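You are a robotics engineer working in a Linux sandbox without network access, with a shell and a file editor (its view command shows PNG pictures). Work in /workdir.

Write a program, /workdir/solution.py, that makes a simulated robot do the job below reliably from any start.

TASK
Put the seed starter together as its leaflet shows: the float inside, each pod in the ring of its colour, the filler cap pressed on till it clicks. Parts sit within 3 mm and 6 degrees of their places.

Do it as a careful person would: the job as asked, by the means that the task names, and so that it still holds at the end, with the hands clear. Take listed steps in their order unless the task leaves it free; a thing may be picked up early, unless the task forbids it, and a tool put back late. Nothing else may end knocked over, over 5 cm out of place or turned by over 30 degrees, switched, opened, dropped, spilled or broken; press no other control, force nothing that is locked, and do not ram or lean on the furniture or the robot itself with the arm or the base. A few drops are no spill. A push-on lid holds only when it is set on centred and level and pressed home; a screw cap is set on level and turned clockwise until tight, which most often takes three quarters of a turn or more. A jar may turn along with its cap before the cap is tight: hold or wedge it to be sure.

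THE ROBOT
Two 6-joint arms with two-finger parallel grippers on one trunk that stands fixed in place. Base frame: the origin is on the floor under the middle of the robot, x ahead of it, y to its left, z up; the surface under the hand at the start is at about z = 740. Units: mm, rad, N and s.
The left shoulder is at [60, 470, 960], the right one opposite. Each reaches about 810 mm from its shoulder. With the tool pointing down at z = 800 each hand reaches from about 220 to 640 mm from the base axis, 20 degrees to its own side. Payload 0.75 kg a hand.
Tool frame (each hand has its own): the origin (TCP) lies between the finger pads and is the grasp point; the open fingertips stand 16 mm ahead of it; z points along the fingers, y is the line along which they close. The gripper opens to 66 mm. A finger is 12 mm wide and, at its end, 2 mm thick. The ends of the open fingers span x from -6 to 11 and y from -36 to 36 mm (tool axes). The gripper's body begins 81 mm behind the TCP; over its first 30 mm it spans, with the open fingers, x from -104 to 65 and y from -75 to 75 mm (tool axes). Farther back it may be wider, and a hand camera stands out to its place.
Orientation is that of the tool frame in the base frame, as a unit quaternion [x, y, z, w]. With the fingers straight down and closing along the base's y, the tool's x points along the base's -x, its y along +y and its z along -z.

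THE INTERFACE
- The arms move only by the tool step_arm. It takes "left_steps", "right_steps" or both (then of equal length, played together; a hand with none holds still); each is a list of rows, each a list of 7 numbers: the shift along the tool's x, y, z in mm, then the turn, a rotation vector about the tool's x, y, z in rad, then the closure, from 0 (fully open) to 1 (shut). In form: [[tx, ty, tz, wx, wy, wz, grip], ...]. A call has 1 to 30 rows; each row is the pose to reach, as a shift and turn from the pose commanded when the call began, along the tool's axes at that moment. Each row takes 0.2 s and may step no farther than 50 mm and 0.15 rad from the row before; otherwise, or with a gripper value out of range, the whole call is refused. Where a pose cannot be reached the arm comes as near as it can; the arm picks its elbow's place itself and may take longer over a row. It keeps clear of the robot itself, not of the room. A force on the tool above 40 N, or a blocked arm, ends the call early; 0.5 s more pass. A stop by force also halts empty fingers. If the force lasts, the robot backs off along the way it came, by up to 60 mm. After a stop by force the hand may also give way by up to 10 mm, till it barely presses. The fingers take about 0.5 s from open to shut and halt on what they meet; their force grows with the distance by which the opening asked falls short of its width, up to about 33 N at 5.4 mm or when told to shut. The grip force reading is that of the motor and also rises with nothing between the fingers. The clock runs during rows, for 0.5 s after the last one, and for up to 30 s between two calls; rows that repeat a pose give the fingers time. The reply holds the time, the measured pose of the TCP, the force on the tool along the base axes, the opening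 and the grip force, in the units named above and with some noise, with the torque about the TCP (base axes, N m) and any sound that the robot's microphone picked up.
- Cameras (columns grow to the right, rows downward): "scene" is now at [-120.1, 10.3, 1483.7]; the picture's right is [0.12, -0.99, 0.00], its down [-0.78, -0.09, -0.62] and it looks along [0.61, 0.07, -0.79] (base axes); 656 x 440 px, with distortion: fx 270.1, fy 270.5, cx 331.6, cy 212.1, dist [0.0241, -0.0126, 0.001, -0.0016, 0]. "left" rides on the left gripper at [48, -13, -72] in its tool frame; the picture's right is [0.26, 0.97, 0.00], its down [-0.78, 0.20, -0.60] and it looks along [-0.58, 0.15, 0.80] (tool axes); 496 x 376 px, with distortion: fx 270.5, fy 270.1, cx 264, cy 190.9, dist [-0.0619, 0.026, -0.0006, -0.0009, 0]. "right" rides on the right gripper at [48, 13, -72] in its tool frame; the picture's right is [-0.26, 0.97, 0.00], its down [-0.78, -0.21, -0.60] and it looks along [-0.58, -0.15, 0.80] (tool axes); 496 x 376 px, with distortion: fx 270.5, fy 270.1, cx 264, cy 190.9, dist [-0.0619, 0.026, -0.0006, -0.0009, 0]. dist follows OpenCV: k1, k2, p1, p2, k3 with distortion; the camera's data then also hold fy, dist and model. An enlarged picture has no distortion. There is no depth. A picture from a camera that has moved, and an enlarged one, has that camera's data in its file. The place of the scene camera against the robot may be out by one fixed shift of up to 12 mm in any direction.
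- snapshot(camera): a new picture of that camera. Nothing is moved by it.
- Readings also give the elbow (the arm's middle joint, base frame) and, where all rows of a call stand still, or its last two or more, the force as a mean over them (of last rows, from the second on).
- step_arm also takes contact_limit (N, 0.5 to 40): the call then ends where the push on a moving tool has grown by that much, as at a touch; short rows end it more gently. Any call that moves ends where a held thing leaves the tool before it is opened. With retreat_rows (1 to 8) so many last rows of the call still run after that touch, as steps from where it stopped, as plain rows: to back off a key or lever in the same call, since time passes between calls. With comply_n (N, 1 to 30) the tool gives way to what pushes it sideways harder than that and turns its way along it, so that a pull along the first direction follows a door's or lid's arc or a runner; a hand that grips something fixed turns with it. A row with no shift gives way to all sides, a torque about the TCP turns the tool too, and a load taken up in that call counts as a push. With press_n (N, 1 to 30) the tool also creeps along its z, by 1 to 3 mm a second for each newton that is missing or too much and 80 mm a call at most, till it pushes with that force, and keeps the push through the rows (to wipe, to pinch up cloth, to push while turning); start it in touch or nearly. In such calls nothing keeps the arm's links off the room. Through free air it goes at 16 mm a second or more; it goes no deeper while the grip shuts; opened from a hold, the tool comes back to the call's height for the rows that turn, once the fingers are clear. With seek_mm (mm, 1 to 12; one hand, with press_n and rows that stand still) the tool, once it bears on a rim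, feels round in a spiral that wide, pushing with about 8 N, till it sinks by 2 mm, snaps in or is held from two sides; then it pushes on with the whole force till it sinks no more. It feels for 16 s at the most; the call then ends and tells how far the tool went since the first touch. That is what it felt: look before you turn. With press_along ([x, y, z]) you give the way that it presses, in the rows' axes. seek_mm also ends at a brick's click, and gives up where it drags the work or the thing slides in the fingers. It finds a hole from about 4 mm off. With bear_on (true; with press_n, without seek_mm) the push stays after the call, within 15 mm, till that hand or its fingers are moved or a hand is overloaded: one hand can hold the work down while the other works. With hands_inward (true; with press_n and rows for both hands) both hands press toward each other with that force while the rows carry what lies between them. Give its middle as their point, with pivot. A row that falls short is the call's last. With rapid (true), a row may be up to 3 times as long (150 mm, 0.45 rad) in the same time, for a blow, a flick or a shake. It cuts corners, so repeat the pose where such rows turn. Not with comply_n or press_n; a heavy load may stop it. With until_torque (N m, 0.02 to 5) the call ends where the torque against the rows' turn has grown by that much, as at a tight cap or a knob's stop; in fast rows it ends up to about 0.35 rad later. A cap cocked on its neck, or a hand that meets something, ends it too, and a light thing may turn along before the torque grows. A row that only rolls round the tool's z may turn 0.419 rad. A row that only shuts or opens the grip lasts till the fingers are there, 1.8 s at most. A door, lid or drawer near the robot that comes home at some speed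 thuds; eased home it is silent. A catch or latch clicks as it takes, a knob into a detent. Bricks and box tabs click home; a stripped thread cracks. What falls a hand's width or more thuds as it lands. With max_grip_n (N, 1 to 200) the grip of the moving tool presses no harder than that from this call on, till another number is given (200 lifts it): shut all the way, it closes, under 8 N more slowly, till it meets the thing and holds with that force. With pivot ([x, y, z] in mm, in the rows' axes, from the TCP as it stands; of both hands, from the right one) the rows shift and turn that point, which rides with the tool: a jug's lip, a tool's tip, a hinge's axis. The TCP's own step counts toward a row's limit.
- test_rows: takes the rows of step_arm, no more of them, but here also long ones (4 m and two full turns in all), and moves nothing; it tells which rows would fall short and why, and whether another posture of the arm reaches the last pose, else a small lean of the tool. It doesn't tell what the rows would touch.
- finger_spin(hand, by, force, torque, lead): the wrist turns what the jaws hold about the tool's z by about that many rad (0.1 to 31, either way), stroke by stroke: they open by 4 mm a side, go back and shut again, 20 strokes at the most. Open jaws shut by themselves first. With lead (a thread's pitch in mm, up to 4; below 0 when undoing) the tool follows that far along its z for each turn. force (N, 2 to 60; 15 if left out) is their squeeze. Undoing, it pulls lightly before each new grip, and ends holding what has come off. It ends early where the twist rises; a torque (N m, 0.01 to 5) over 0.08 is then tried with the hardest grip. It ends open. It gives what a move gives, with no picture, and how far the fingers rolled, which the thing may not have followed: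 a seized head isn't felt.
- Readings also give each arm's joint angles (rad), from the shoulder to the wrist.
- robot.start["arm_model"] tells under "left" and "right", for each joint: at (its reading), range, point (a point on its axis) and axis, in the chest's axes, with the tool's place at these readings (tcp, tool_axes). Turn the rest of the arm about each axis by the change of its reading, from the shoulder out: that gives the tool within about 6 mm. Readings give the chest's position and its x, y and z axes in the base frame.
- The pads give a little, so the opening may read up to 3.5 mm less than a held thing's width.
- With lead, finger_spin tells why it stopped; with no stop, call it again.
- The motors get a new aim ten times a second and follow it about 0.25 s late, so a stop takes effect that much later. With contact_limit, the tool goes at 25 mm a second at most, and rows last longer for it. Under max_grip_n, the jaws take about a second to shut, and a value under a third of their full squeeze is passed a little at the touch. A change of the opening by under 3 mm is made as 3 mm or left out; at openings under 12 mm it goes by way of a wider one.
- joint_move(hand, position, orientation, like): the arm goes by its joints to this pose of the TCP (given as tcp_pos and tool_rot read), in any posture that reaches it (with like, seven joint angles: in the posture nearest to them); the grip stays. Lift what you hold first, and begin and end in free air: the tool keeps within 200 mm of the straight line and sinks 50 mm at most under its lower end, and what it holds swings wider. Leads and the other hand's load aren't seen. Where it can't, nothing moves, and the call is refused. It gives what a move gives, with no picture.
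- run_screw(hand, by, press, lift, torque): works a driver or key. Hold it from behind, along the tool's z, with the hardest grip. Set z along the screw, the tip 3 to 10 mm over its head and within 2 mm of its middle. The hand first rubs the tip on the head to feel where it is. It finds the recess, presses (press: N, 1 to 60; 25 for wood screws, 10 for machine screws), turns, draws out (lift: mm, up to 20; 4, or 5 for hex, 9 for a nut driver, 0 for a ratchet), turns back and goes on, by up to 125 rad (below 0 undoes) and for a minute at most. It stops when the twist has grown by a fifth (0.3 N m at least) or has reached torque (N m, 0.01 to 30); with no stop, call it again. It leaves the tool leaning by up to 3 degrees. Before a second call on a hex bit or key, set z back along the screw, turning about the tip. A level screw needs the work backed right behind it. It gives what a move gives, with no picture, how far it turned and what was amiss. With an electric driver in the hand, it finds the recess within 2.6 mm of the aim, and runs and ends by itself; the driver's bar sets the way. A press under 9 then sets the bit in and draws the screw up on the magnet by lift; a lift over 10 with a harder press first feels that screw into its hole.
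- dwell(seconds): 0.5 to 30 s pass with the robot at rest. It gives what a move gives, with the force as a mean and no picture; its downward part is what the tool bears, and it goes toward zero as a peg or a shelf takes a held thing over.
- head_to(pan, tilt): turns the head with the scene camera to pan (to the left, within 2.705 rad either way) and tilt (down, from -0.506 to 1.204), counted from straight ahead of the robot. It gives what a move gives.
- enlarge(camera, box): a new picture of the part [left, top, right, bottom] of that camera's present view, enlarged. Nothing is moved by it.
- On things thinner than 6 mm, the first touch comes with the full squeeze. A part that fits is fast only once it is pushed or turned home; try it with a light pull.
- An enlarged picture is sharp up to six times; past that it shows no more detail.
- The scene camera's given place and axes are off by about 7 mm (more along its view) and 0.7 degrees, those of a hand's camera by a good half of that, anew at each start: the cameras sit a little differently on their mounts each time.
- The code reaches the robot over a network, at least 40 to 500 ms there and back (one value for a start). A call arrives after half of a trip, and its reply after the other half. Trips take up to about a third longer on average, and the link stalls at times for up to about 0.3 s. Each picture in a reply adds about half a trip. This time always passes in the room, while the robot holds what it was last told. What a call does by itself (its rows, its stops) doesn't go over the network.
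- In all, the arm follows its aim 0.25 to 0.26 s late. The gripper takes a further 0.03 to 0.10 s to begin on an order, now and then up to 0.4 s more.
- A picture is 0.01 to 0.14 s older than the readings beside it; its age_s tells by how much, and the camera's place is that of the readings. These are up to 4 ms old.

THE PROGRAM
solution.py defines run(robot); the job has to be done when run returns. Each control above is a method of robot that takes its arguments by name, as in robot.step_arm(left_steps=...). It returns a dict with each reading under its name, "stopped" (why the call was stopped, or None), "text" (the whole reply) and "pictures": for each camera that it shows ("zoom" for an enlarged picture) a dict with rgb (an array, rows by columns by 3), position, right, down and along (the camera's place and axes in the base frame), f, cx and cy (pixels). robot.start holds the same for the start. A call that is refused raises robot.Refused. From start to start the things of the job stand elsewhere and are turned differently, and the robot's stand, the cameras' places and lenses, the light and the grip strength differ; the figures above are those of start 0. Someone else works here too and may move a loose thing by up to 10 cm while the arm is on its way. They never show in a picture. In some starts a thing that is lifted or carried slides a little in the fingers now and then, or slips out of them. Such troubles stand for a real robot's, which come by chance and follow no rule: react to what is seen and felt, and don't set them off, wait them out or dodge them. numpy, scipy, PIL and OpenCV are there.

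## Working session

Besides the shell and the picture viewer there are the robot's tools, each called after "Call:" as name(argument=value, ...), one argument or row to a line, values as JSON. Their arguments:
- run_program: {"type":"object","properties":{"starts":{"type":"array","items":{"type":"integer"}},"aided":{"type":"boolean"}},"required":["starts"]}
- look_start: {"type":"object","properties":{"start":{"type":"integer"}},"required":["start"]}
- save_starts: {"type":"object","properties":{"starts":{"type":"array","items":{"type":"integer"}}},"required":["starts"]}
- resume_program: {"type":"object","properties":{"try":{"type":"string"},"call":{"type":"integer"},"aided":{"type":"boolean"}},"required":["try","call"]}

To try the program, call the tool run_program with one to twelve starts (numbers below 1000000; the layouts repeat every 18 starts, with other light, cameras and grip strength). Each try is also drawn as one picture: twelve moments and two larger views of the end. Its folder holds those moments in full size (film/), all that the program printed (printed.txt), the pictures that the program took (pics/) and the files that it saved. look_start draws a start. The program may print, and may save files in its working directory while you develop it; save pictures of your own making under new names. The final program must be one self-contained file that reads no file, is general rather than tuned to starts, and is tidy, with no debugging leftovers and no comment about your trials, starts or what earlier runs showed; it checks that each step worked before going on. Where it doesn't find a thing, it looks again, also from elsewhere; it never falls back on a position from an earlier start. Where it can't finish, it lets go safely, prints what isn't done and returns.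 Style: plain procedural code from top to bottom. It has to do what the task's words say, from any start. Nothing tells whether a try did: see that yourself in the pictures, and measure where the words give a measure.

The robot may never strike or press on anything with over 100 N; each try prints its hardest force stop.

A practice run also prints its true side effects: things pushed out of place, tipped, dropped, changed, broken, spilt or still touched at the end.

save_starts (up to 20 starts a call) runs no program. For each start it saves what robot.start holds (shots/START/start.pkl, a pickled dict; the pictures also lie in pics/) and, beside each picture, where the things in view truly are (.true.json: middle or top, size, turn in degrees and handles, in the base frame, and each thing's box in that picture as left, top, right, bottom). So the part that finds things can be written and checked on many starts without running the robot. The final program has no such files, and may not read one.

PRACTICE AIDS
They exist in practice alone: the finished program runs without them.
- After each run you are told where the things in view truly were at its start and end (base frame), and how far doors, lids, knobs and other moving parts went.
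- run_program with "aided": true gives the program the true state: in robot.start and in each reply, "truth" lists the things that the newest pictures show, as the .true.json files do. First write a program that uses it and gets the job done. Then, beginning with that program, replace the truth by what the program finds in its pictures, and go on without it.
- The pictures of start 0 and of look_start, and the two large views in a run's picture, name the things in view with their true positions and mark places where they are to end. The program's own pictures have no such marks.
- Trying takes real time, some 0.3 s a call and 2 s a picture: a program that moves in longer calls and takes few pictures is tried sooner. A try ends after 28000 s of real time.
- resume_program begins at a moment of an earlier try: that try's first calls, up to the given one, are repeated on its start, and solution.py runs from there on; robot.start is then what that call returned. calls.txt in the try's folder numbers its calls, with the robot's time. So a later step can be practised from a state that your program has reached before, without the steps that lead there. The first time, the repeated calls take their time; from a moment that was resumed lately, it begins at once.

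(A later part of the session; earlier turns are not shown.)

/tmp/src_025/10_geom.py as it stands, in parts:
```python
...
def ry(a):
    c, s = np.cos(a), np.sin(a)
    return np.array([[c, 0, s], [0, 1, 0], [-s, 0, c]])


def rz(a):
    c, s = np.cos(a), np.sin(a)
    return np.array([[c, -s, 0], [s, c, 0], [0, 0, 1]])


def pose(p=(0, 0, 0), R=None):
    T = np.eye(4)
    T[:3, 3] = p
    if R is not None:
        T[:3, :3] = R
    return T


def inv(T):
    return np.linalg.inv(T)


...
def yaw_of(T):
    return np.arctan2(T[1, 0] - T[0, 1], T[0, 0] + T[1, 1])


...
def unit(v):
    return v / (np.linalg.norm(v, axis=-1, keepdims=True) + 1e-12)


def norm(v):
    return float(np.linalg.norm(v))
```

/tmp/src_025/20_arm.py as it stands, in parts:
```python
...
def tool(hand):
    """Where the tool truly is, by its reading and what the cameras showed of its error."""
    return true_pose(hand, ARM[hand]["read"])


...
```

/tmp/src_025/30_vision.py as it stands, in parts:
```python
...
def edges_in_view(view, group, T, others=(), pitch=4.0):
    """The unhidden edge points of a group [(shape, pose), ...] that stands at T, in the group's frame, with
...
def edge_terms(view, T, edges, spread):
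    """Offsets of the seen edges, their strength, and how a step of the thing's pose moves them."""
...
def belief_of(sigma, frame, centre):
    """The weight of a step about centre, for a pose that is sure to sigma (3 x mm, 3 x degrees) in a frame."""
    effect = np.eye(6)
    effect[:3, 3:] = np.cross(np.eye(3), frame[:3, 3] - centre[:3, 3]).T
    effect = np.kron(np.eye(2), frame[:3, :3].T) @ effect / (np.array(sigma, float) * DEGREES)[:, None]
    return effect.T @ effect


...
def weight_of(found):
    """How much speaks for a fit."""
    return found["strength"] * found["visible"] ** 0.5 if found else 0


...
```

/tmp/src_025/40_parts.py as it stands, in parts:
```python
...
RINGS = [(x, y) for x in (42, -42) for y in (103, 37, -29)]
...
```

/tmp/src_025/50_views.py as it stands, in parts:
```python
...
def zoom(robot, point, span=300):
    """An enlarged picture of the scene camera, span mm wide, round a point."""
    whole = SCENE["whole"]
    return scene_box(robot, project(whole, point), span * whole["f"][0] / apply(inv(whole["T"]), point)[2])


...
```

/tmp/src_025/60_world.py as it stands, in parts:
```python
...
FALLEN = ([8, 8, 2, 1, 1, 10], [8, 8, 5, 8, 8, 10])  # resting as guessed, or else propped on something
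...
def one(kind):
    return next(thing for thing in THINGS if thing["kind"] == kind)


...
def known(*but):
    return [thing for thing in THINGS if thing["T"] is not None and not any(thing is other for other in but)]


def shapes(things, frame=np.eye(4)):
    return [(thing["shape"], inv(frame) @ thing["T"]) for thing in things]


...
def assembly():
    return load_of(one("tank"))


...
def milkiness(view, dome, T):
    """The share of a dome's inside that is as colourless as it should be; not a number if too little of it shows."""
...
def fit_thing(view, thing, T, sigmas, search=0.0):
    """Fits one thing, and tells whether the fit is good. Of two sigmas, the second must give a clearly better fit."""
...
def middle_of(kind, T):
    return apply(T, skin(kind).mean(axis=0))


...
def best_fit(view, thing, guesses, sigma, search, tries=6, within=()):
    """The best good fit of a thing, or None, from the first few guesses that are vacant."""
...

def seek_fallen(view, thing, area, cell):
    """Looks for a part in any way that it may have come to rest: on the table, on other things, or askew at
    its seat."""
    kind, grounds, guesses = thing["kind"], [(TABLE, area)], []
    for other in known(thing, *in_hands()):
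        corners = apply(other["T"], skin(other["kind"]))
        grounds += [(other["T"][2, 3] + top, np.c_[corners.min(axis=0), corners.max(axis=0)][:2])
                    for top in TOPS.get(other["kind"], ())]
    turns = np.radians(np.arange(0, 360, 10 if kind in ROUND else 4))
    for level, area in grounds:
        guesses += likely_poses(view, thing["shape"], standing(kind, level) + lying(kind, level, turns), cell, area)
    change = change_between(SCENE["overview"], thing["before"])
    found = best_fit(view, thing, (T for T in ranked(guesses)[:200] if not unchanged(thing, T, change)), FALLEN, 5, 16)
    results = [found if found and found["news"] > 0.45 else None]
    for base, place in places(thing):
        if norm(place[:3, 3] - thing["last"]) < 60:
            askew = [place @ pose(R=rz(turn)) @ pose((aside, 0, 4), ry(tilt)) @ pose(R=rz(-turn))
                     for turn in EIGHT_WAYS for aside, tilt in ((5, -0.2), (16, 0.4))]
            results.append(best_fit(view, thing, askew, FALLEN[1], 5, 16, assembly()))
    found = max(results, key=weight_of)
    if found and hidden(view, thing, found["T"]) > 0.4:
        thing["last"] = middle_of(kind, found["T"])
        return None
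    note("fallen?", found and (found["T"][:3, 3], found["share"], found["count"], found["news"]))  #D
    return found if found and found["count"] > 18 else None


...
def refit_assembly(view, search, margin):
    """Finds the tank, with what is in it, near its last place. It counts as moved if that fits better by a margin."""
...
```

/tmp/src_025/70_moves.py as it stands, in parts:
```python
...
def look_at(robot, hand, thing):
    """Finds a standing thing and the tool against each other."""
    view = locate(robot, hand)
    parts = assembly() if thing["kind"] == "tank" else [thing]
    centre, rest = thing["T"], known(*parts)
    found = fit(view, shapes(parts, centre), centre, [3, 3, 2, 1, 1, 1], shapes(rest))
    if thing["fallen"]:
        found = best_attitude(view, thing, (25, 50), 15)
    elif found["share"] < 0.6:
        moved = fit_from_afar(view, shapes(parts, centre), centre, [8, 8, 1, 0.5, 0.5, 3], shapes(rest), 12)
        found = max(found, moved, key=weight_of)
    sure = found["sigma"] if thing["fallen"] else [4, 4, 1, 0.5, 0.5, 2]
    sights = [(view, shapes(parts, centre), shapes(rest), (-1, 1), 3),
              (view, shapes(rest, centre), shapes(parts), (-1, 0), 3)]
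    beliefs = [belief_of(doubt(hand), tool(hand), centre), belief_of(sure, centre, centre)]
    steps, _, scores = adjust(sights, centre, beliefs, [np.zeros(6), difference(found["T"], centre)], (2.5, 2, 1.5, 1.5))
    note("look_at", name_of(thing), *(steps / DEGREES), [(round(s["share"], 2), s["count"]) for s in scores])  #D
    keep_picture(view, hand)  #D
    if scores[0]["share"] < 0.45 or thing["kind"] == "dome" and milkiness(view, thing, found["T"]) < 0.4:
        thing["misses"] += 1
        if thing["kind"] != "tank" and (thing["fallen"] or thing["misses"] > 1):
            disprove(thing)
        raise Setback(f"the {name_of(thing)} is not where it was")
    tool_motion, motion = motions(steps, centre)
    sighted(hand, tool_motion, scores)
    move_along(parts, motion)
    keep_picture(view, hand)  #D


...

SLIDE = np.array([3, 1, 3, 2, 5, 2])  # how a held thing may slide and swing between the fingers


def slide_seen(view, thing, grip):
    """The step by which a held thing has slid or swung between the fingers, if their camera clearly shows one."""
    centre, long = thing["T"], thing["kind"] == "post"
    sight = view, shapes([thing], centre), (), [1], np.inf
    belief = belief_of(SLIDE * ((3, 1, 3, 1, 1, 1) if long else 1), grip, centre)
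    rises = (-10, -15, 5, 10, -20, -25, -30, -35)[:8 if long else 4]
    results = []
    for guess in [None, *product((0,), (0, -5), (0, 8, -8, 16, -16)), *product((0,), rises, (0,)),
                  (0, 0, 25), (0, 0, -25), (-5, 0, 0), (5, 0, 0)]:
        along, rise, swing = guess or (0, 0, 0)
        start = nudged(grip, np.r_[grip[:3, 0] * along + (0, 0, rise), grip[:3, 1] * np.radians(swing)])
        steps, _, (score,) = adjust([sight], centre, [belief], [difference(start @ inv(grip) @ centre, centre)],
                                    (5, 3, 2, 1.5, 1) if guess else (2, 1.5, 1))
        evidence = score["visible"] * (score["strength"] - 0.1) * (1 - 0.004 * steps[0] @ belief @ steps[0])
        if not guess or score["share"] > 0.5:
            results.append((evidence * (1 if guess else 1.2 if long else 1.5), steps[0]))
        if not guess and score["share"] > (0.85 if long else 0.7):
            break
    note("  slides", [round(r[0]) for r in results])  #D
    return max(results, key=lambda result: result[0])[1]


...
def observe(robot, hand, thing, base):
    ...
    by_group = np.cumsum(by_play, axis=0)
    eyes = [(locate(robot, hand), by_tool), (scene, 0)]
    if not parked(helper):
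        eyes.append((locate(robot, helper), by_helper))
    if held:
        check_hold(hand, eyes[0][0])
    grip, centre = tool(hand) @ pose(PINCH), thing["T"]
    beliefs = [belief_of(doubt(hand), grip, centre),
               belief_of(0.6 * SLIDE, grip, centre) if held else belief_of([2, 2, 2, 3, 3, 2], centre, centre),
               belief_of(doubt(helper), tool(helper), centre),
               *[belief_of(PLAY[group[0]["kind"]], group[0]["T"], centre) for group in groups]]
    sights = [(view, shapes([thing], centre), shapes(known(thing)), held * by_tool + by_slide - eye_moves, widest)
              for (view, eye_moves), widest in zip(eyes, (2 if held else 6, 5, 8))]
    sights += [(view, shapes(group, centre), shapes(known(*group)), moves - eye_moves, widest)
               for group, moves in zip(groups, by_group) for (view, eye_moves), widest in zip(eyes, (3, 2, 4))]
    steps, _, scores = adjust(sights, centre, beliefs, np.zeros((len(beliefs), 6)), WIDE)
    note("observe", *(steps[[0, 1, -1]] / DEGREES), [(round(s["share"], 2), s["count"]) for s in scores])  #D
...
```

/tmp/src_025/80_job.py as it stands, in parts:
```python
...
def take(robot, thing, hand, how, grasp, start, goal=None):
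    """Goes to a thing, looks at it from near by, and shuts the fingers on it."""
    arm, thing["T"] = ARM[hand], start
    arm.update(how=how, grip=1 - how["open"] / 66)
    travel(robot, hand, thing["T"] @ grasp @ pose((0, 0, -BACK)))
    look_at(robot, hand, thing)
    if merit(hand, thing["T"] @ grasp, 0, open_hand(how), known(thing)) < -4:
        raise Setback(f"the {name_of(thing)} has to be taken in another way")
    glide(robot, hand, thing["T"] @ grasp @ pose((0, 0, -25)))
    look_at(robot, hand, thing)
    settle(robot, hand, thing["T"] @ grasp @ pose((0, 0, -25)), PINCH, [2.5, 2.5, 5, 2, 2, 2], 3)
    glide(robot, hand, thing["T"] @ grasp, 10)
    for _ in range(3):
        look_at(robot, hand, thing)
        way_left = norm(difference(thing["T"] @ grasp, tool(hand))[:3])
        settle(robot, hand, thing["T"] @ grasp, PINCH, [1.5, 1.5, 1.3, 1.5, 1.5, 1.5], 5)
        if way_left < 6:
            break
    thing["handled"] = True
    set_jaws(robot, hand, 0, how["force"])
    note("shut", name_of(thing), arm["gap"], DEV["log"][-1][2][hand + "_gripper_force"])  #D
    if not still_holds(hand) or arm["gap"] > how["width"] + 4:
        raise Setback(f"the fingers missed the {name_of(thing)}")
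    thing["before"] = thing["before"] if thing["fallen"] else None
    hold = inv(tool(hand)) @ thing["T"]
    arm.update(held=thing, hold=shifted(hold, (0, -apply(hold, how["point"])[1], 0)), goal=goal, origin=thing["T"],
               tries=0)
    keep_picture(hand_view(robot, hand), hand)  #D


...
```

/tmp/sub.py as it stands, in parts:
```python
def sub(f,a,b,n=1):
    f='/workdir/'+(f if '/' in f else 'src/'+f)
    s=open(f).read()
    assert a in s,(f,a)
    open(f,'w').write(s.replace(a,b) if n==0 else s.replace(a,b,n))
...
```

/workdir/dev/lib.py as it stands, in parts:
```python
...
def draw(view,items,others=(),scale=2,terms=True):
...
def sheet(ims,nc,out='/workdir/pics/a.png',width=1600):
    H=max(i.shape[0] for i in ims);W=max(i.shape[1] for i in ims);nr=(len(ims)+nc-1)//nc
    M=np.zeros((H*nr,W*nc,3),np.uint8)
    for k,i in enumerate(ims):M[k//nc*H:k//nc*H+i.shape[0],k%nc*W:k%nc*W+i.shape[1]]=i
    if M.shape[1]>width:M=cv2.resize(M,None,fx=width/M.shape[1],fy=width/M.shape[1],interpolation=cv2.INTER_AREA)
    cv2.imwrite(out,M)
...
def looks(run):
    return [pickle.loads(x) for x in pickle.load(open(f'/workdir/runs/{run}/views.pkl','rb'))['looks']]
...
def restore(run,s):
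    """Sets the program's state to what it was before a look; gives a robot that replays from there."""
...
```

```bash
cd /workdir; python3 - <<'E'
exec(open('/tmp/sub.py').read())
sub('70_moves.py','''SLIDE = np.array([3, 1, 3, 2, 5, 2])  # how a held thing may slide and swing between the fingers
''','''SLIDE = np.array([3, 1, 3, 2, 5, 2])  # how a held thing may slide and swing between the fingers


def belief_in_hand(thing, grip, scale):
    """The weight of a held thing's step between the fingers. They keep the post from twisting."""
    twist = belief_of([1e3] * 5 + [0.2 if thing["kind"] == "post" else 1e3], thing["T"], thing["T"])
    return belief_of(SLIDE * scale, grip, thing["T"]) + twist
''')
sub('70_moves.py','belief = belief_of(SLIDE * ((3, 1, 3, 1, 1, 1) if long else 1), grip, centre)','belief = belief_in_hand(thing, grip, (3, 1, 3, 1, 1, 1) if long else 1)')
sub('70_moves.py','belief_of(0.6 * SLIDE, grip, centre) if held','belief_in_hand(thing, grip, 0.6) if held')
sub('70_moves.py','''else [4, 4, 1, 0.5, 0.5, 2]''','''else [4, 4, 1, 0.5, 0.5, 0.7 if thing["kind"] == "post" else 2]''')
sub('80_job.py','''    hold = inv(tool(hand)) @ thing["T"]
''','''    if thing["kind"] == "post":  # the pads turn it square to themselves
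        thing["T"] = thing["T"] @ pose(R=rz(yaw_of(inv(thing["T"]) @ tool(hand) @ inv(grasp))))
    hold = inv(tool(hand)) @ thing["T"]
''')
E
cat > /tmp/c4.py <<'E'
exec(open('/workdir/dev/lib.py').read())
import os
def note(*a):pass
for run in sys.argv[1:]:
    S=[s for s in looks(run) if s['name']=='observe' and s['things'][s['args'][0]]['kind']in('post','lamp')]
    for s in S[:1]+S[-1:]:
        r,hand,(thing,base)=restore(run,s)
        v=zoom(r,(0,0,0),440);refit_assembly(v,10,1.6)
        line=''
        for t in assembly():
            if t['kind']!='dome':continue
            f=fit_thing(v,t,t['T'],[1,1,.5,.5,.5,1]);g=fit_thing(v,t,t['T'],[2,2,.7,1,1,1],3)
            line+=' | %.2f %.2f %.1f n%d m%.1f'%(f['share'],g['share'],norm(g['T'][:2,3]-t['T'][:2,3]),f['visible'],milkiness(v,t,t['T']))
        print(run,line)
E
python3 /tmp/c4.py $(ls runs | grep "^025") 022_start42 2>&1 | tail -40
```

```text
025_start27  | 0.80 0.82 2.5 n129 m1.0 | 0.89 0.89 2.3 n122 m1.0 | 0.81 0.80 2.1 n129 m1.0 | 0.80 0.82 2.6 n128 m1.0 | 0.84 0.87 0.8 n129 m1.0 | 0.74 0.72 2.4 n121 m1.0
025_start27  | 0.77 0.79 2.5 n98 m0.8 | 0.87 0.84 2.2 n96 m0.8 | 0.77 0.80 1.9 n121 m1.0 | 0.75 0.79 2.3 n120 m1.0 | 0.81 0.81 0.8 n120 m1.0 | 0.70 0.70 2.3 n97 m0.9
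025_start41  | 0.75 0.74 0.3 n120 m1.0 | 0.89 0.89 0.2 n129 m1.0 | 0.75 0.75 1.0 n120 m1.0 | 0.80 0.80 2.1 n128 m1.0 | 0.88 0.88 1.5 n120 m1.0 | 0.79 0.80 2.0 n129 m1.0
025_start41  | 0.00 0.00 0.0 n0 mnan | 0.85 0.86 0.4 n97 m1.0 | 0.00 0.00 0.0 n0 mnan | 0.74 0.75 1.7 n105 m1.0 | 0.00 0.00 0.0 n0 mnan | 0.79 0.79 1.7 n109 m1.0
025_start51  | 0.72 0.71 2.3 n122 m1.0 | 0.78 0.77 0.2 n128 m1.0 | 0.75 0.75 2.4 n122 m1.0 | 0.85 0.85 2.1 n129 m1.0 | 0.85 0.88 2.2 n121 m1.0 | 0.79 0.80 1.4 n129 m1.0
025_start51  | 0.72 0.74 2.5 n94 m0.9 | 0.75 0.75 0.5 n116 m1.0 | 0.72 0.71 2.2 n94 m0.9 | 0.85 0.86 1.9 n121 m1.0 | 0.88 0.87 2.2 n93 m0.9 | 0.81 0.84 1.3 n121 m1.0
025_start53  | 0.79 0.80 1.1 n122 m1.0 | 0.93 0.92 1.3 n129 m1.0 | 0.73 0.74 2.1 n120 m1.0 | 0.77 0.78 2.6 n128 m1.0 | 0.92 0.92 2.2 n122 m1.0 | 0.80 0.80 1.6 n129 m1.0
025_start53  | 0.76 0.77 1.1 n92 m0.9 | 0.87 0.89 1.4 n120 m1.0 | 0.79 0.80 1.9 n92 m0.9 | 0.82 0.85 2.5 n120 m1.0 | 0.93 0.93 1.9 n93 m0.8 | 0.83 0.83 1.5 n121 m1.0
025_start56  | 0.75 0.76 2.0 n128 m1.0 | 0.92 0.90 2.2 n122 m1.0 | 0.91 0.90 1.8 n129 m1.0 | 0.77 0.78 2.3 n121 m1.0 | 0.87 0.86 0.3 n129 m1.0 | 0.78 0.78 2.4 n120 m1.0
025_start56  | 0.82 0.82 1.9 n120 m1.0 | 0.90 0.89 2.2 n96 m0.9 | 0.82 0.81 1.6 n121 m1.0 | 0.77 0.74 2.3 n94 m0.9 | 0.79 0.80 0.5 n120 m1.0 | 0.78 0.77 2.3 n94 m0.9
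025_start57  | 0.78 0.84 3.0 n122 m1.0 | 0.88 0.90 2.2 n122 m1.0 | 0.74 0.79 2.5 n122 m1.0 | 0.77 0.76 3.8 n129 m1.0 | 0.91 0.92 2.3 n128 m1.0 | 0.84 0.84 2.1 n128 m1.0
025_start57  | 0.90 0.71 2.9 n93 m1.0 | 0.86 0.86 1.9 n91 m0.9 | 0.75 0.75 2.3 n90 m0.9 | 0.79 0.79 4.0 n121 m1.0 | 0.89 0.90 2.3 n121 m1.0 | 0.80 0.80 1.8 n120 m1.0
025_start58  | 0.82 0.84 2.3 n129 m1.0 | 0.93 0.91 1.7 n122 m1.0 | 0.74 0.74 2.6 n122 m1.0 | 0.78 0.78 1.8 n122 m1.0 | 0.88 0.88 0.4 n129 m1.0 | 0.81 0.82 1.8 n129 m1.0
025_start58  | 0.84 0.84 2.1 n131 m1.0 | 0.88 0.90 1.6 n121 m1.0 | 0.75 0.78 2.6 n126 m1.0 | 0.75 0.75 1.7 n126 m1.0 | 0.90 0.90 0.4 n131 m1.0 | 0.84 0.85 1.8 n131 m1.0
025_start59  | 0.72 0.71 3.2 n120 m1.0 | 0.96 0.96 2.9 n120 m1.0 | 0.84 0.85 2.1 n129 m1.0 | 0.79 0.78 2.6 n129 m1.0 | 0.95 0.92 1.7 n129 m1.0 | 0.78 0.78 1.1 n120 m1.0
025_start59  | 0.74 0.72 3.3 n92 m1.0 | 0.85 0.86 2.9 n93 m0.9 | 0.84 0.85 2.0 n120 m1.0 | 0.77 0.77 2.4 n120 m1.0 | 0.88 0.88 1.6 n122 m1.0 | 0.78 0.78 1.0 n92 m0.9
025_start60  | 0.85 0.85 2.2 n128 m1.0 | 0.86 0.88 0.9 n122 m1.0 | 0.73 0.72 2.5 n121 m1.0 | 0.80 0.79 1.5 n120 m1.0 | 0.91 0.93 0.5 n129 m1.0 | 0.85 0.86 2.0 n129 m1.0
025_start60  | 0.82 0.81 2.1 n120 m1.0 | 0.94 0.93 0.8 n90 m1.0 | 0.72 0.72 2.4 n90 m1.0 | 0.84 0.83 1.2 n90 m1.0 | 0.85 0.85 0.5 n116 m1.0 | 0.80 0.80 1.8 n121 m1.0
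025_start61  | 0.78 0.78 1.6 n120 m1.0 | 0.57 0.57 1.5 n129 m0.9 | 0.71 0.74 1.5 n120 m1.0 | 0.81 0.84 2.4 n129 m1.0 | 0.93 0.91 2.3 n121 m1.0 | 0.82 0.81 2.2 n129 m1.0
025_start61  | 0.72 0.72 1.8 n92 m1.0 | 0.57 0.58 1.5 n116 m0.9 | 0.72 0.74 1.5 n90 m1.0 | 0.82 0.83 2.4 n120 m1.0 | 0.92 0.89 2.3 n92 m1.0 | 0.81 0.81 1.9 n121 m1.0
025_start62  | 0.73 0.74 1.9 n120 m1.0 | 0.95 0.95 0.7 n129 m1.0 | 0.73 0.71 2.3 n120 m1.0 | 0.80 0.80 2.1 n128 m1.0 | 0.89 0.89 2.4 n122 m1.0 | 0.81 0.80 2.0 n129 m1.0
025_start62  | 0.70 0.68 2.0 n92 m1.0 | 0.91 0.89 0.8 n116 m1.0 | 0.74 0.75 2.1 n90 m1.0 | 0.81 0.79 2.1 n120 m1.0 | 0.88 0.86 2.1 n92 m1.0 | 0.79 0.81 1.8 n122 m1.0
025_start63  | 0.81 0.82 0.4 n120 m0.8 | 0.88 0.87 1.1 n129 m0.8 | 0.77 0.77 2.1 n129 m1.0 | 0.79 0.78 2.2 n129 m0.8 | 0.88 0.86 1.7 n120 m1.0 | 0.73 0.73 1.7 n120 m1.0
025_start63  | 0.81 0.79 0.6 n89 m0.8 | 0.84 0.84 0.8 n116 m0.8 | 0.80 0.80 1.9 n120 m1.0 | 0.84 0.84 2.4 n120 m0.9 | 0.91 0.91 1.6 n92 m0.7 | 0.70 0.70 1.7 n91 m0.9
022_start42  | 0.62 0.62 2.9 n128 m0.6 | 0.87 0.86 0.8 n135 m1.0 | 0.72 0.69 2.4 n130 m1.0 | 0.81 0.80 2.2 n134 m1.0 | 0.93 0.90 2.2 n129 m1.0 | 0.84 0.84 2.0 n134 m1.0
022_start42  | 0.60 0.60 2.8 n93 m0.6 | 0.81 0.81 0.6 n122 m1.0 | 0.73 0.72 2.2 n96 m1.0 | 0.78 0.80 2.1 n120 m1.0 | 0.90 0.90 2.3 n96 m1.0 | 0.80 0.80 1.7 n122 m1.0
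```

```bash
cd /workdir; cat > /tmp/c5.py <<'E'
exec(open('/workdir/dev/lib.py').read())
import os,time
def note(*a):pass
ims=[]
for run in sys.argv[1:]:
    S=[s for s in looks(run) if s['name']=='observe' and s['things'][s['args'][0]]['kind']in('post','lamp')]
    for s in S[:1]:
        r,hand,(thing,base)=restore(run,s)
        v=zoom(r,(0,0,0),440);refit_assembly(v,10,1.6)
        line='';t0=time.time();items=[]
        for t in assembly():
            if t['kind']!='dome':continue
            f=fit_thing(v,t,t['T'],[2,2,.7,1,1,1]);place=t['T']
            askew = [place @ pose(R=rz(turn)) @ pose((aside, 0, 4), ry(tilt)) @ pose(R=rz(-turn))
                     for turn in EIGHT_WAYS for aside, tilt in ((5, -0.2), (16, 0.4))]
            G=[fit_thing(v,t,T,FALLEN[1]) for T in askew]
            G=[g for g in G if norm(middle_of('dome',g['T'])-middle_of('dome',f['T']))>4]
            g=max(G,key=weight_of)
            e=edges_in_view(v,[(t['shape'],pose())],f['T'],shapes(known(t)));o,st,_=edge_terms(v,f['T'],e,1)
            ag=(np.abs(o)<1.2)*np.minimum(2*(st/0.4)**2,1)
            line+=' | %.2f d%.2f w%.2f'%(f['share'],ag[e[3]=='dark'].mean(),weight_of(g)/weight_of(f))
            items.append((t['shape'],max(f,g,key=weight_of)['T']))
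        print(run,line,'%.1fs'%(time.time()-t0))
        ims.append(draw(v,items,scale=2)[150:750,150:1150])
sheet(ims[-2:],1)
E
python3 /tmp/c5.py $(ls runs | grep "^025" | grep -v 61) 024_start42 024_start48 024_start49 024_start50 025_start61 022_start42 2>&1 | tail -40
```

```text
025_start27  | 0.80 d0.86 w0.37 | 0.89 d0.88 w0.94 | 0.80 d1.00 w1.05 | 0.81 d1.00 w1.11 | 0.85 d0.92 w1.05 | 0.72 d0.92 w0.48 2.0s
025_start41  | 0.74 d0.96 w1.16 | 0.87 d0.92 w1.06 | 0.75 d0.92 w1.04 | 0.78 d1.00 w1.15 | 0.86 d0.83 w1.00 | 0.79 d1.00 w1.12 2.0s
025_start51  | 0.69 d0.88 w0.49 | 0.77 d0.87 w1.16 | 0.74 d0.92 w0.36 | 0.84 d1.00 w1.15 | 0.88 d0.76 w0.71 | 0.80 d1.00 w1.11 2.0s
025_start53  | 0.78 d0.92 w0.32 | 0.91 d0.92 w1.05 | 0.74 d0.99 w0.48 | 0.77 d1.00 w0.45 | 0.91 d0.92 w0.98 | 0.80 d1.00 w0.37 1.9s
025_start56  | 0.76 d1.00 w1.20 | 0.94 d0.90 w0.96 | 0.90 d1.00 w1.00 | 0.76 d0.99 w0.39 | 0.86 d0.93 w1.02 | 0.78 d0.96 w1.01 1.9s
025_start57  | 0.83 d0.96 w0.47 | 0.88 d0.92 w0.98 | 0.78 d0.94 w0.48 | 0.76 d1.00 w0.71 | 0.91 d0.96 w1.11 | 0.84 d1.00 w1.09 2.1s
025_start58  | 0.82 d1.00 w1.13 | 0.91 d0.92 w0.93 | 0.73 d0.92 w0.51 | 0.77 d0.96 w1.05 | 0.88 d0.92 w1.08 | 0.81 d1.00 w1.05 2.0s
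025_start59  | 0.71 d0.96 w0.29 | 0.97 d0.96 w0.93 | 0.85 d1.00 w1.07 | 0.78 d1.00 w0.66 | 0.93 d0.96 w1.04 | 0.78 d0.93 w1.00 2.0s
025_start60  | 0.85 d1.00 w1.09 | 0.88 d0.92 w1.06 | 0.71 d0.89 w0.57 | 0.79 d1.00 w0.48 | 0.92 d0.92 w1.00 | 0.88 d1.00 w1.02 2.1s
025_start62  | 0.74 d1.00 w0.48 | 0.95 d0.96 w1.00 | 0.72 d0.93 w1.16 | 0.80 d1.00 w1.15 | 0.89 d0.87 w0.97 | 0.80 d1.00 w1.10 1.9s
025_start63  | 0.80 d0.96 w0.30 | 0.88 d0.92 w1.05 | 0.77 d1.00 w1.13 | 0.78 d0.96 w1.17 | 0.89 d0.92 w0.94 | 0.73 d0.92 w0.36 1.9s
024_start42  | 0.80 d1.00 w0.92 | 0.88 d0.96 w1.06 | 0.80 d0.99 w1.12 | 0.76 d0.92 w1.06 | 0.93 d0.92 w0.94 | 0.70 d0.96 w1.17 2.0s
024_start48  | 0.77 d0.96 w0.53 | 0.87 d0.92 w1.09 | 0.70 d0.92 w0.51 | 0.79 d1.00 w1.17 | 0.94 d0.92 w0.94 | 0.85 d1.00 w1.15 2.0s
024_start49  | 0.67 d0.91 w1.10 | 0.80 d0.81 w0.97 | 0.81 d1.00 w1.11 | 0.81 d1.00 w1.14 | 0.87 d0.88 w1.09 | 0.72 d0.88 w0.35 2.1s
024_start50  | 0.77 d1.00 w1.17 | 0.90 d0.91 w0.94 | 0.82 d1.00 w1.08 | 0.85 d1.00 w0.29 | 0.86 d0.92 w1.04 | 0.69 d0.92 w0.44 2.0s
025_start61  | 0.78 d1.00 w0.30 | 0.57 d0.81 w1.29 | 0.73 d0.95 w0.39 | 0.82 d1.00 w1.07 | 0.89 d0.88 w0.90 | 0.81 d1.00 w1.09 2.0s
022_start42  | 0.62 d0.94 w1.39 | 0.86 d0.96 w1.10 | 0.68 d0.93 w0.40 | 0.79 d1.00 w0.34 | 0.90 d0.92 w0.89 | 0.83 d0.97 w1.05 2.0s
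```

View /workdir/pics/a.png

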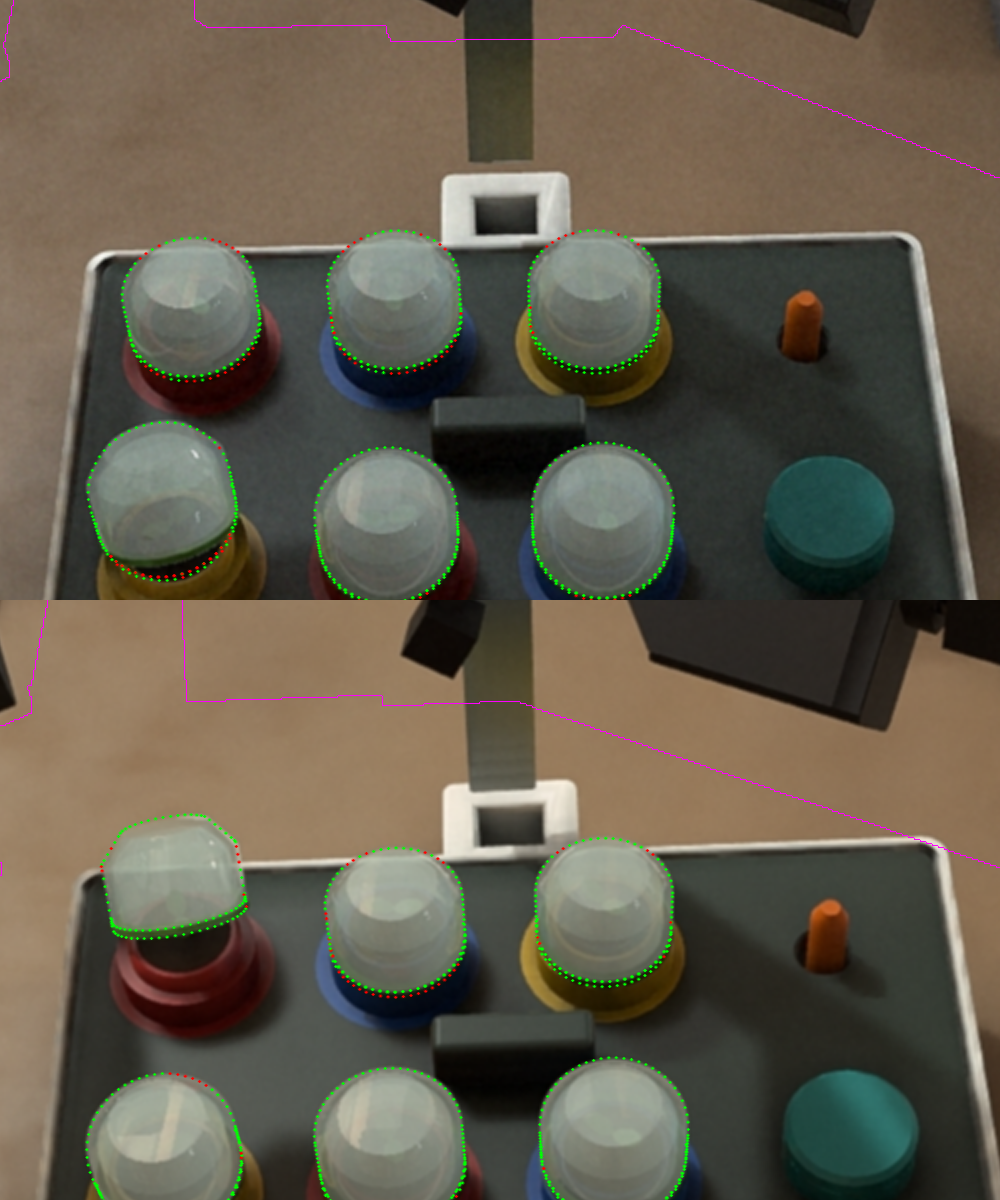

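```bash
cd /workdir; python3 - <<'E'
exec(open('/tmp/sub.py').read())
sub('60_world.py','''def seek_fallen(view, thing, area, cell):''','''def askew_at(place):
    """Ways in which a part may perch on its seat."""
    return [place @ pose(R=rz(turn)) @ pose((aside, 0, 4), ry(tilt)) @ pose(R=rz(-turn))
            for turn in EIGHT_WAYS for aside, tilt in ((5, -0.2), (16, 0.4))]


def seek_fallen(view, thing, area, cell):''')
sub('60_world.py','''            askew = [place @ pose(R=rz(turn)) @ pose((aside, 0, 4), ry(tilt)) @ pose(R=rz(-turn))
                     for turn in EIGHT_WAYS for aside, tilt in ((5, -0.2), (16, 0.4))]
            results.append(best_fit(view, thing, askew, FALLEN[1], 5, 16, assembly()))
''','''            results.append(best_fit(view, thing, askew_at(place), FALLEN[1], 5, 16, assembly()))
''')
E
cat > /tmp/c5.py <<'E'
exec(open('/workdir/dev/lib.py').read())
import os,time
def note(*a):pass
for run in sys.argv[1:]:
    S=[s for s in looks(run) if s['name']=='observe' and s['things'][s['args'][0]]['kind']in('post','lamp')]
    for s in S[:1]:
        r,hand,(thing,base)=restore(run,s)
        v=zoom(r,(0,0,0),440);refit_assembly(v,10,1.6)
        line='';t0=time.time();D=one('deck')['T']
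        for t in assembly():
            if t['kind']!='dome':continue
            place=min([D@pose((x,y,19.4)) for x,y in RINGS],key=lambda P:norm(P[:3,3]-t['T'][:3,3]))
            t['T']=place
            f=fit_thing(v,t,t['T'],[2,2,.7,1,1,1])
            G=[fit_thing(v,t,T,FALLEN[1]) for T in askew_at(place)]
            g=max([f]+G,key=weight_of)
            m=middle_of('dome',place);ray=unit(m-v['T'][:3,3])
            line+=' | %.2f %.1f  %.2f %.1f w%.2f'%(f['share'],norm(np.cross(middle_of('dome',f['T'])-m,ray)),g['share'],norm(np.cross(middle_of('dome',g['T'])-m,ray)),weight_of(g)/weight_of(f))
        print(run,line)
E
python3 /tmp/c5.py $(ls runs | grep "^025" | grep -v 61) 024_start42 024_start48 024_start49 024_start50 025_start61 022_start42 2>&1 | tail -40
```

```text
025_start27  | 0.80 1.1  0.81 1.3 w1.00 | 0.87 0.7  0.91 0.7 w1.03 | 0.79 1.5  0.97 1.4 w1.13 | 0.84 0.4  0.91 0.5 w1.09 | 0.86 0.6  0.92 0.8 w1.05 | 0.72 1.2  0.78 0.7 w1.06
025_start41  | 0.73 0.3  0.89 0.3 w1.20 | 0.90 1.4  0.92 1.3 w1.09 | 0.77 0.5  0.84 0.6 w1.05 | 0.81 0.9  0.92 0.9 w1.15 | 0.84 0.3  0.89 0.3 w1.05 | 0.80 0.5  0.91 0.5 w1.11
025_start51  | 0.67 0.9  0.77 0.8 w1.16 | 0.79 1.0  0.89 1.0 w1.16 | 0.75 0.3  0.79 0.0 w1.01 | 0.85 0.8  0.96 0.8 w1.15 | 0.87 1.0  0.87 1.1 w1.02 | 0.80 0.1  0.88 0.2 w1.09
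025_start53  | 0.79 0.6  0.90 0.9 w1.12 | 0.92 0.5  0.95 0.5 w1.08 | 0.75 0.9  0.84 0.8 w1.12 | 0.78 0.5  0.91 0.5 w1.16 | 0.91 0.3  0.92 0.3 w1.01 | 0.80 0.9  0.90 0.9 w1.11
025_start56  | 0.76 1.2  0.93 1.5 w1.24 | 0.93 1.3  0.93 1.3 w1.00 | 0.90 0.4  0.91 0.5 w1.01 | 0.76 0.4  0.79 0.7 w1.05 | 0.86 0.5  0.84 0.4 w1.01 | 0.75 0.6  0.87 0.8 w1.12
025_start57  | 0.83 0.4  0.86 0.2 w1.05 | 0.88 1.1  0.88 0.7 w1.02 | 0.77 0.4  0.84 0.7 w1.11 | 0.79 1.4  0.91 1.4 w1.13 | 0.92 0.4  0.96 0.4 w1.09 | 0.82 0.5  0.92 0.5 w1.12
025_start58  | 0.81 0.4  0.92 0.5 w1.14 | 0.91 0.9  0.91 0.9 w1.00 | 0.74 0.6  0.79 0.6 w1.09 | 0.79 0.9  0.83 1.2 w1.06 | 0.89 1.3  0.92 1.2 w1.08 | 0.81 0.9  0.88 0.8 w1.08
025_start59  | 0.72 1.5  0.84 1.3 w1.17 | 0.91 1.0  0.91 1.0 w1.00 | 0.85 0.9  0.91 0.8 w1.09 | 0.79 1.4  0.87 1.4 w1.10 | 0.92 0.6  0.94 0.6 w1.07 | 0.77 0.4  0.78 0.2 w1.05
025_start60  | 0.85 1.2  0.94 1.2 w1.12 | 0.88 0.4  0.90 0.4 w1.03 | 0.71 1.3  0.76 1.5 w1.06 | 0.77 0.2  0.92 0.6 w1.13 | 0.91 0.4  0.94 0.4 w1.04 | 0.88 0.6  0.90 0.7 w1.04
025_start62  | 0.74 1.0  0.81 1.2 w1.10 | 0.95 1.4  0.95 1.4 w1.00 | 0.71 0.5  0.81 0.2 w1.14 | 0.80 1.2  0.92 1.2 w1.16 | 0.89 1.4  0.89 1.4 w1.00 | 0.81 1.6  0.88 1.6 w1.09
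025_start63  | 0.83 0.8  0.90 1.3 w1.04 | 0.86 0.4  0.90 0.4 w1.10 | 0.77 0.3  0.87 0.2 w1.13 | 0.80 0.7  0.91 0.7 w1.14 | 0.90 0.7  0.90 0.7 w1.00 | 0.74 1.1  0.87 0.8 w1.05
024_start42  | 0.80 0.2  0.89 0.2 w1.13 | 0.85 1.4  0.91 1.4 w1.11 | 0.80 1.0  0.90 1.1 w1.13 | 0.76 1.4  0.93 1.4 w1.16 | 0.93 1.1  0.95 1.1 w1.01 | 0.69 1.0  0.79 0.8 w1.17
024_start48  | 0.77 1.2  0.86 1.4 w1.12 | 0.85 0.4  0.92 0.3 w1.12 | 0.72 0.3  0.78 0.8 w1.09 | 0.81 0.2  0.92 0.2 w1.15 | 0.93 0.4  0.93 0.4 w1.00 | 0.86 0.5  0.89 0.6 w1.04
024_start49  | 0.70 1.3  0.79 1.6 w1.11 | 0.80 0.6  0.85 0.6 w1.08 | 0.81 0.7  0.90 0.7 w1.12 | 0.81 1.3  0.91 1.2 w1.13 | 0.86 1.9  0.91 1.8 w1.09 | 0.73 0.3  0.73 0.5 w1.00
024_start50  | 0.76 1.3  0.90 1.3 w1.18 | 0.92 0.9  0.92 0.9 w1.00 | 0.82 0.5  0.89 0.5 w1.09 | 0.84 0.2  0.90 0.3 w1.05 | 0.82 0.5  0.85 0.6 w1.08 | 0.70 1.2  0.87 0.8 w1.19
025_start61  | 0.78 0.5  0.82 0.7 w1.05 | 0.58 2.2  0.59 13.4 w1.17 | 0.74 0.7  0.88 1.2 w1.15 | 0.82 0.6  0.88 0.6 w1.06 | 0.89 0.9  0.93 0.9 w1.03 | 0.81 0.9  0.90 0.8 w1.11
022_start42  | 0.60 2.6  0.98 13.2 w1.54 | 0.86 0.5  0.90 0.4 w1.07 | 0.69 1.5  0.75 1.1 w1.09 | 0.81 0.4  0.93 0.3 w1.17 | 0.92 0.7  0.92 0.7 w1.00 | 0.84 0.5  0.96 0.4 w1.07
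```

```bash
cd /workdir; wc -l src/*; cat dev/build.sh; cat /tmp/sub.py; ls runs | tail -20
```

```text
    84 src/10_geom.py
   242 src/20_arm.py
   353 src/30_vision.py
   100 src/40_parts.py
   117 src/50_views.py
   468 src/60_world.py
   295 src/70_moves.py
   547 src/80_job.py
  2206 total
#!/bin/bash
# build.sh [python line]  -> development build ; build.sh final -> clean build
cd /workdir
if [ "$1" = final ]; then cat src/*.py | grep -v '#D$' > solution.py; else (cat src/*.py dev/hooks.py; echo "$1") > solution.py; fi
python3 -m py_compile solution.py && rm -rf __pycache__
def sub(f,a,b,n=1):
    f='/workdir/'+(f if '/' in f else 'src/'+f)
    s=open(f).read()
    assert a in s,(f,a)
    open(f,'w').write(s.replace(a,b) if n==0 else s.replace(a,b,n))
def between(f,a,b,new):
    f='/workdir/'+(f if '/' in f else 'src/'+f)
    s=open(f).read();i=s.index(a);j=s.index(b,i) if b else len(s)
    open(f,'w').write(s[:i]+new+s[j:])
024_start48
024_start49
024_start50
024_start51
024_start52
024_start53
024_start54
024_start55
025_start27
025_start41
025_start51
025_start53
025_start56
025_start57
025_start58
025_start59
025_start60
025_start61
025_start62
025_start63
```

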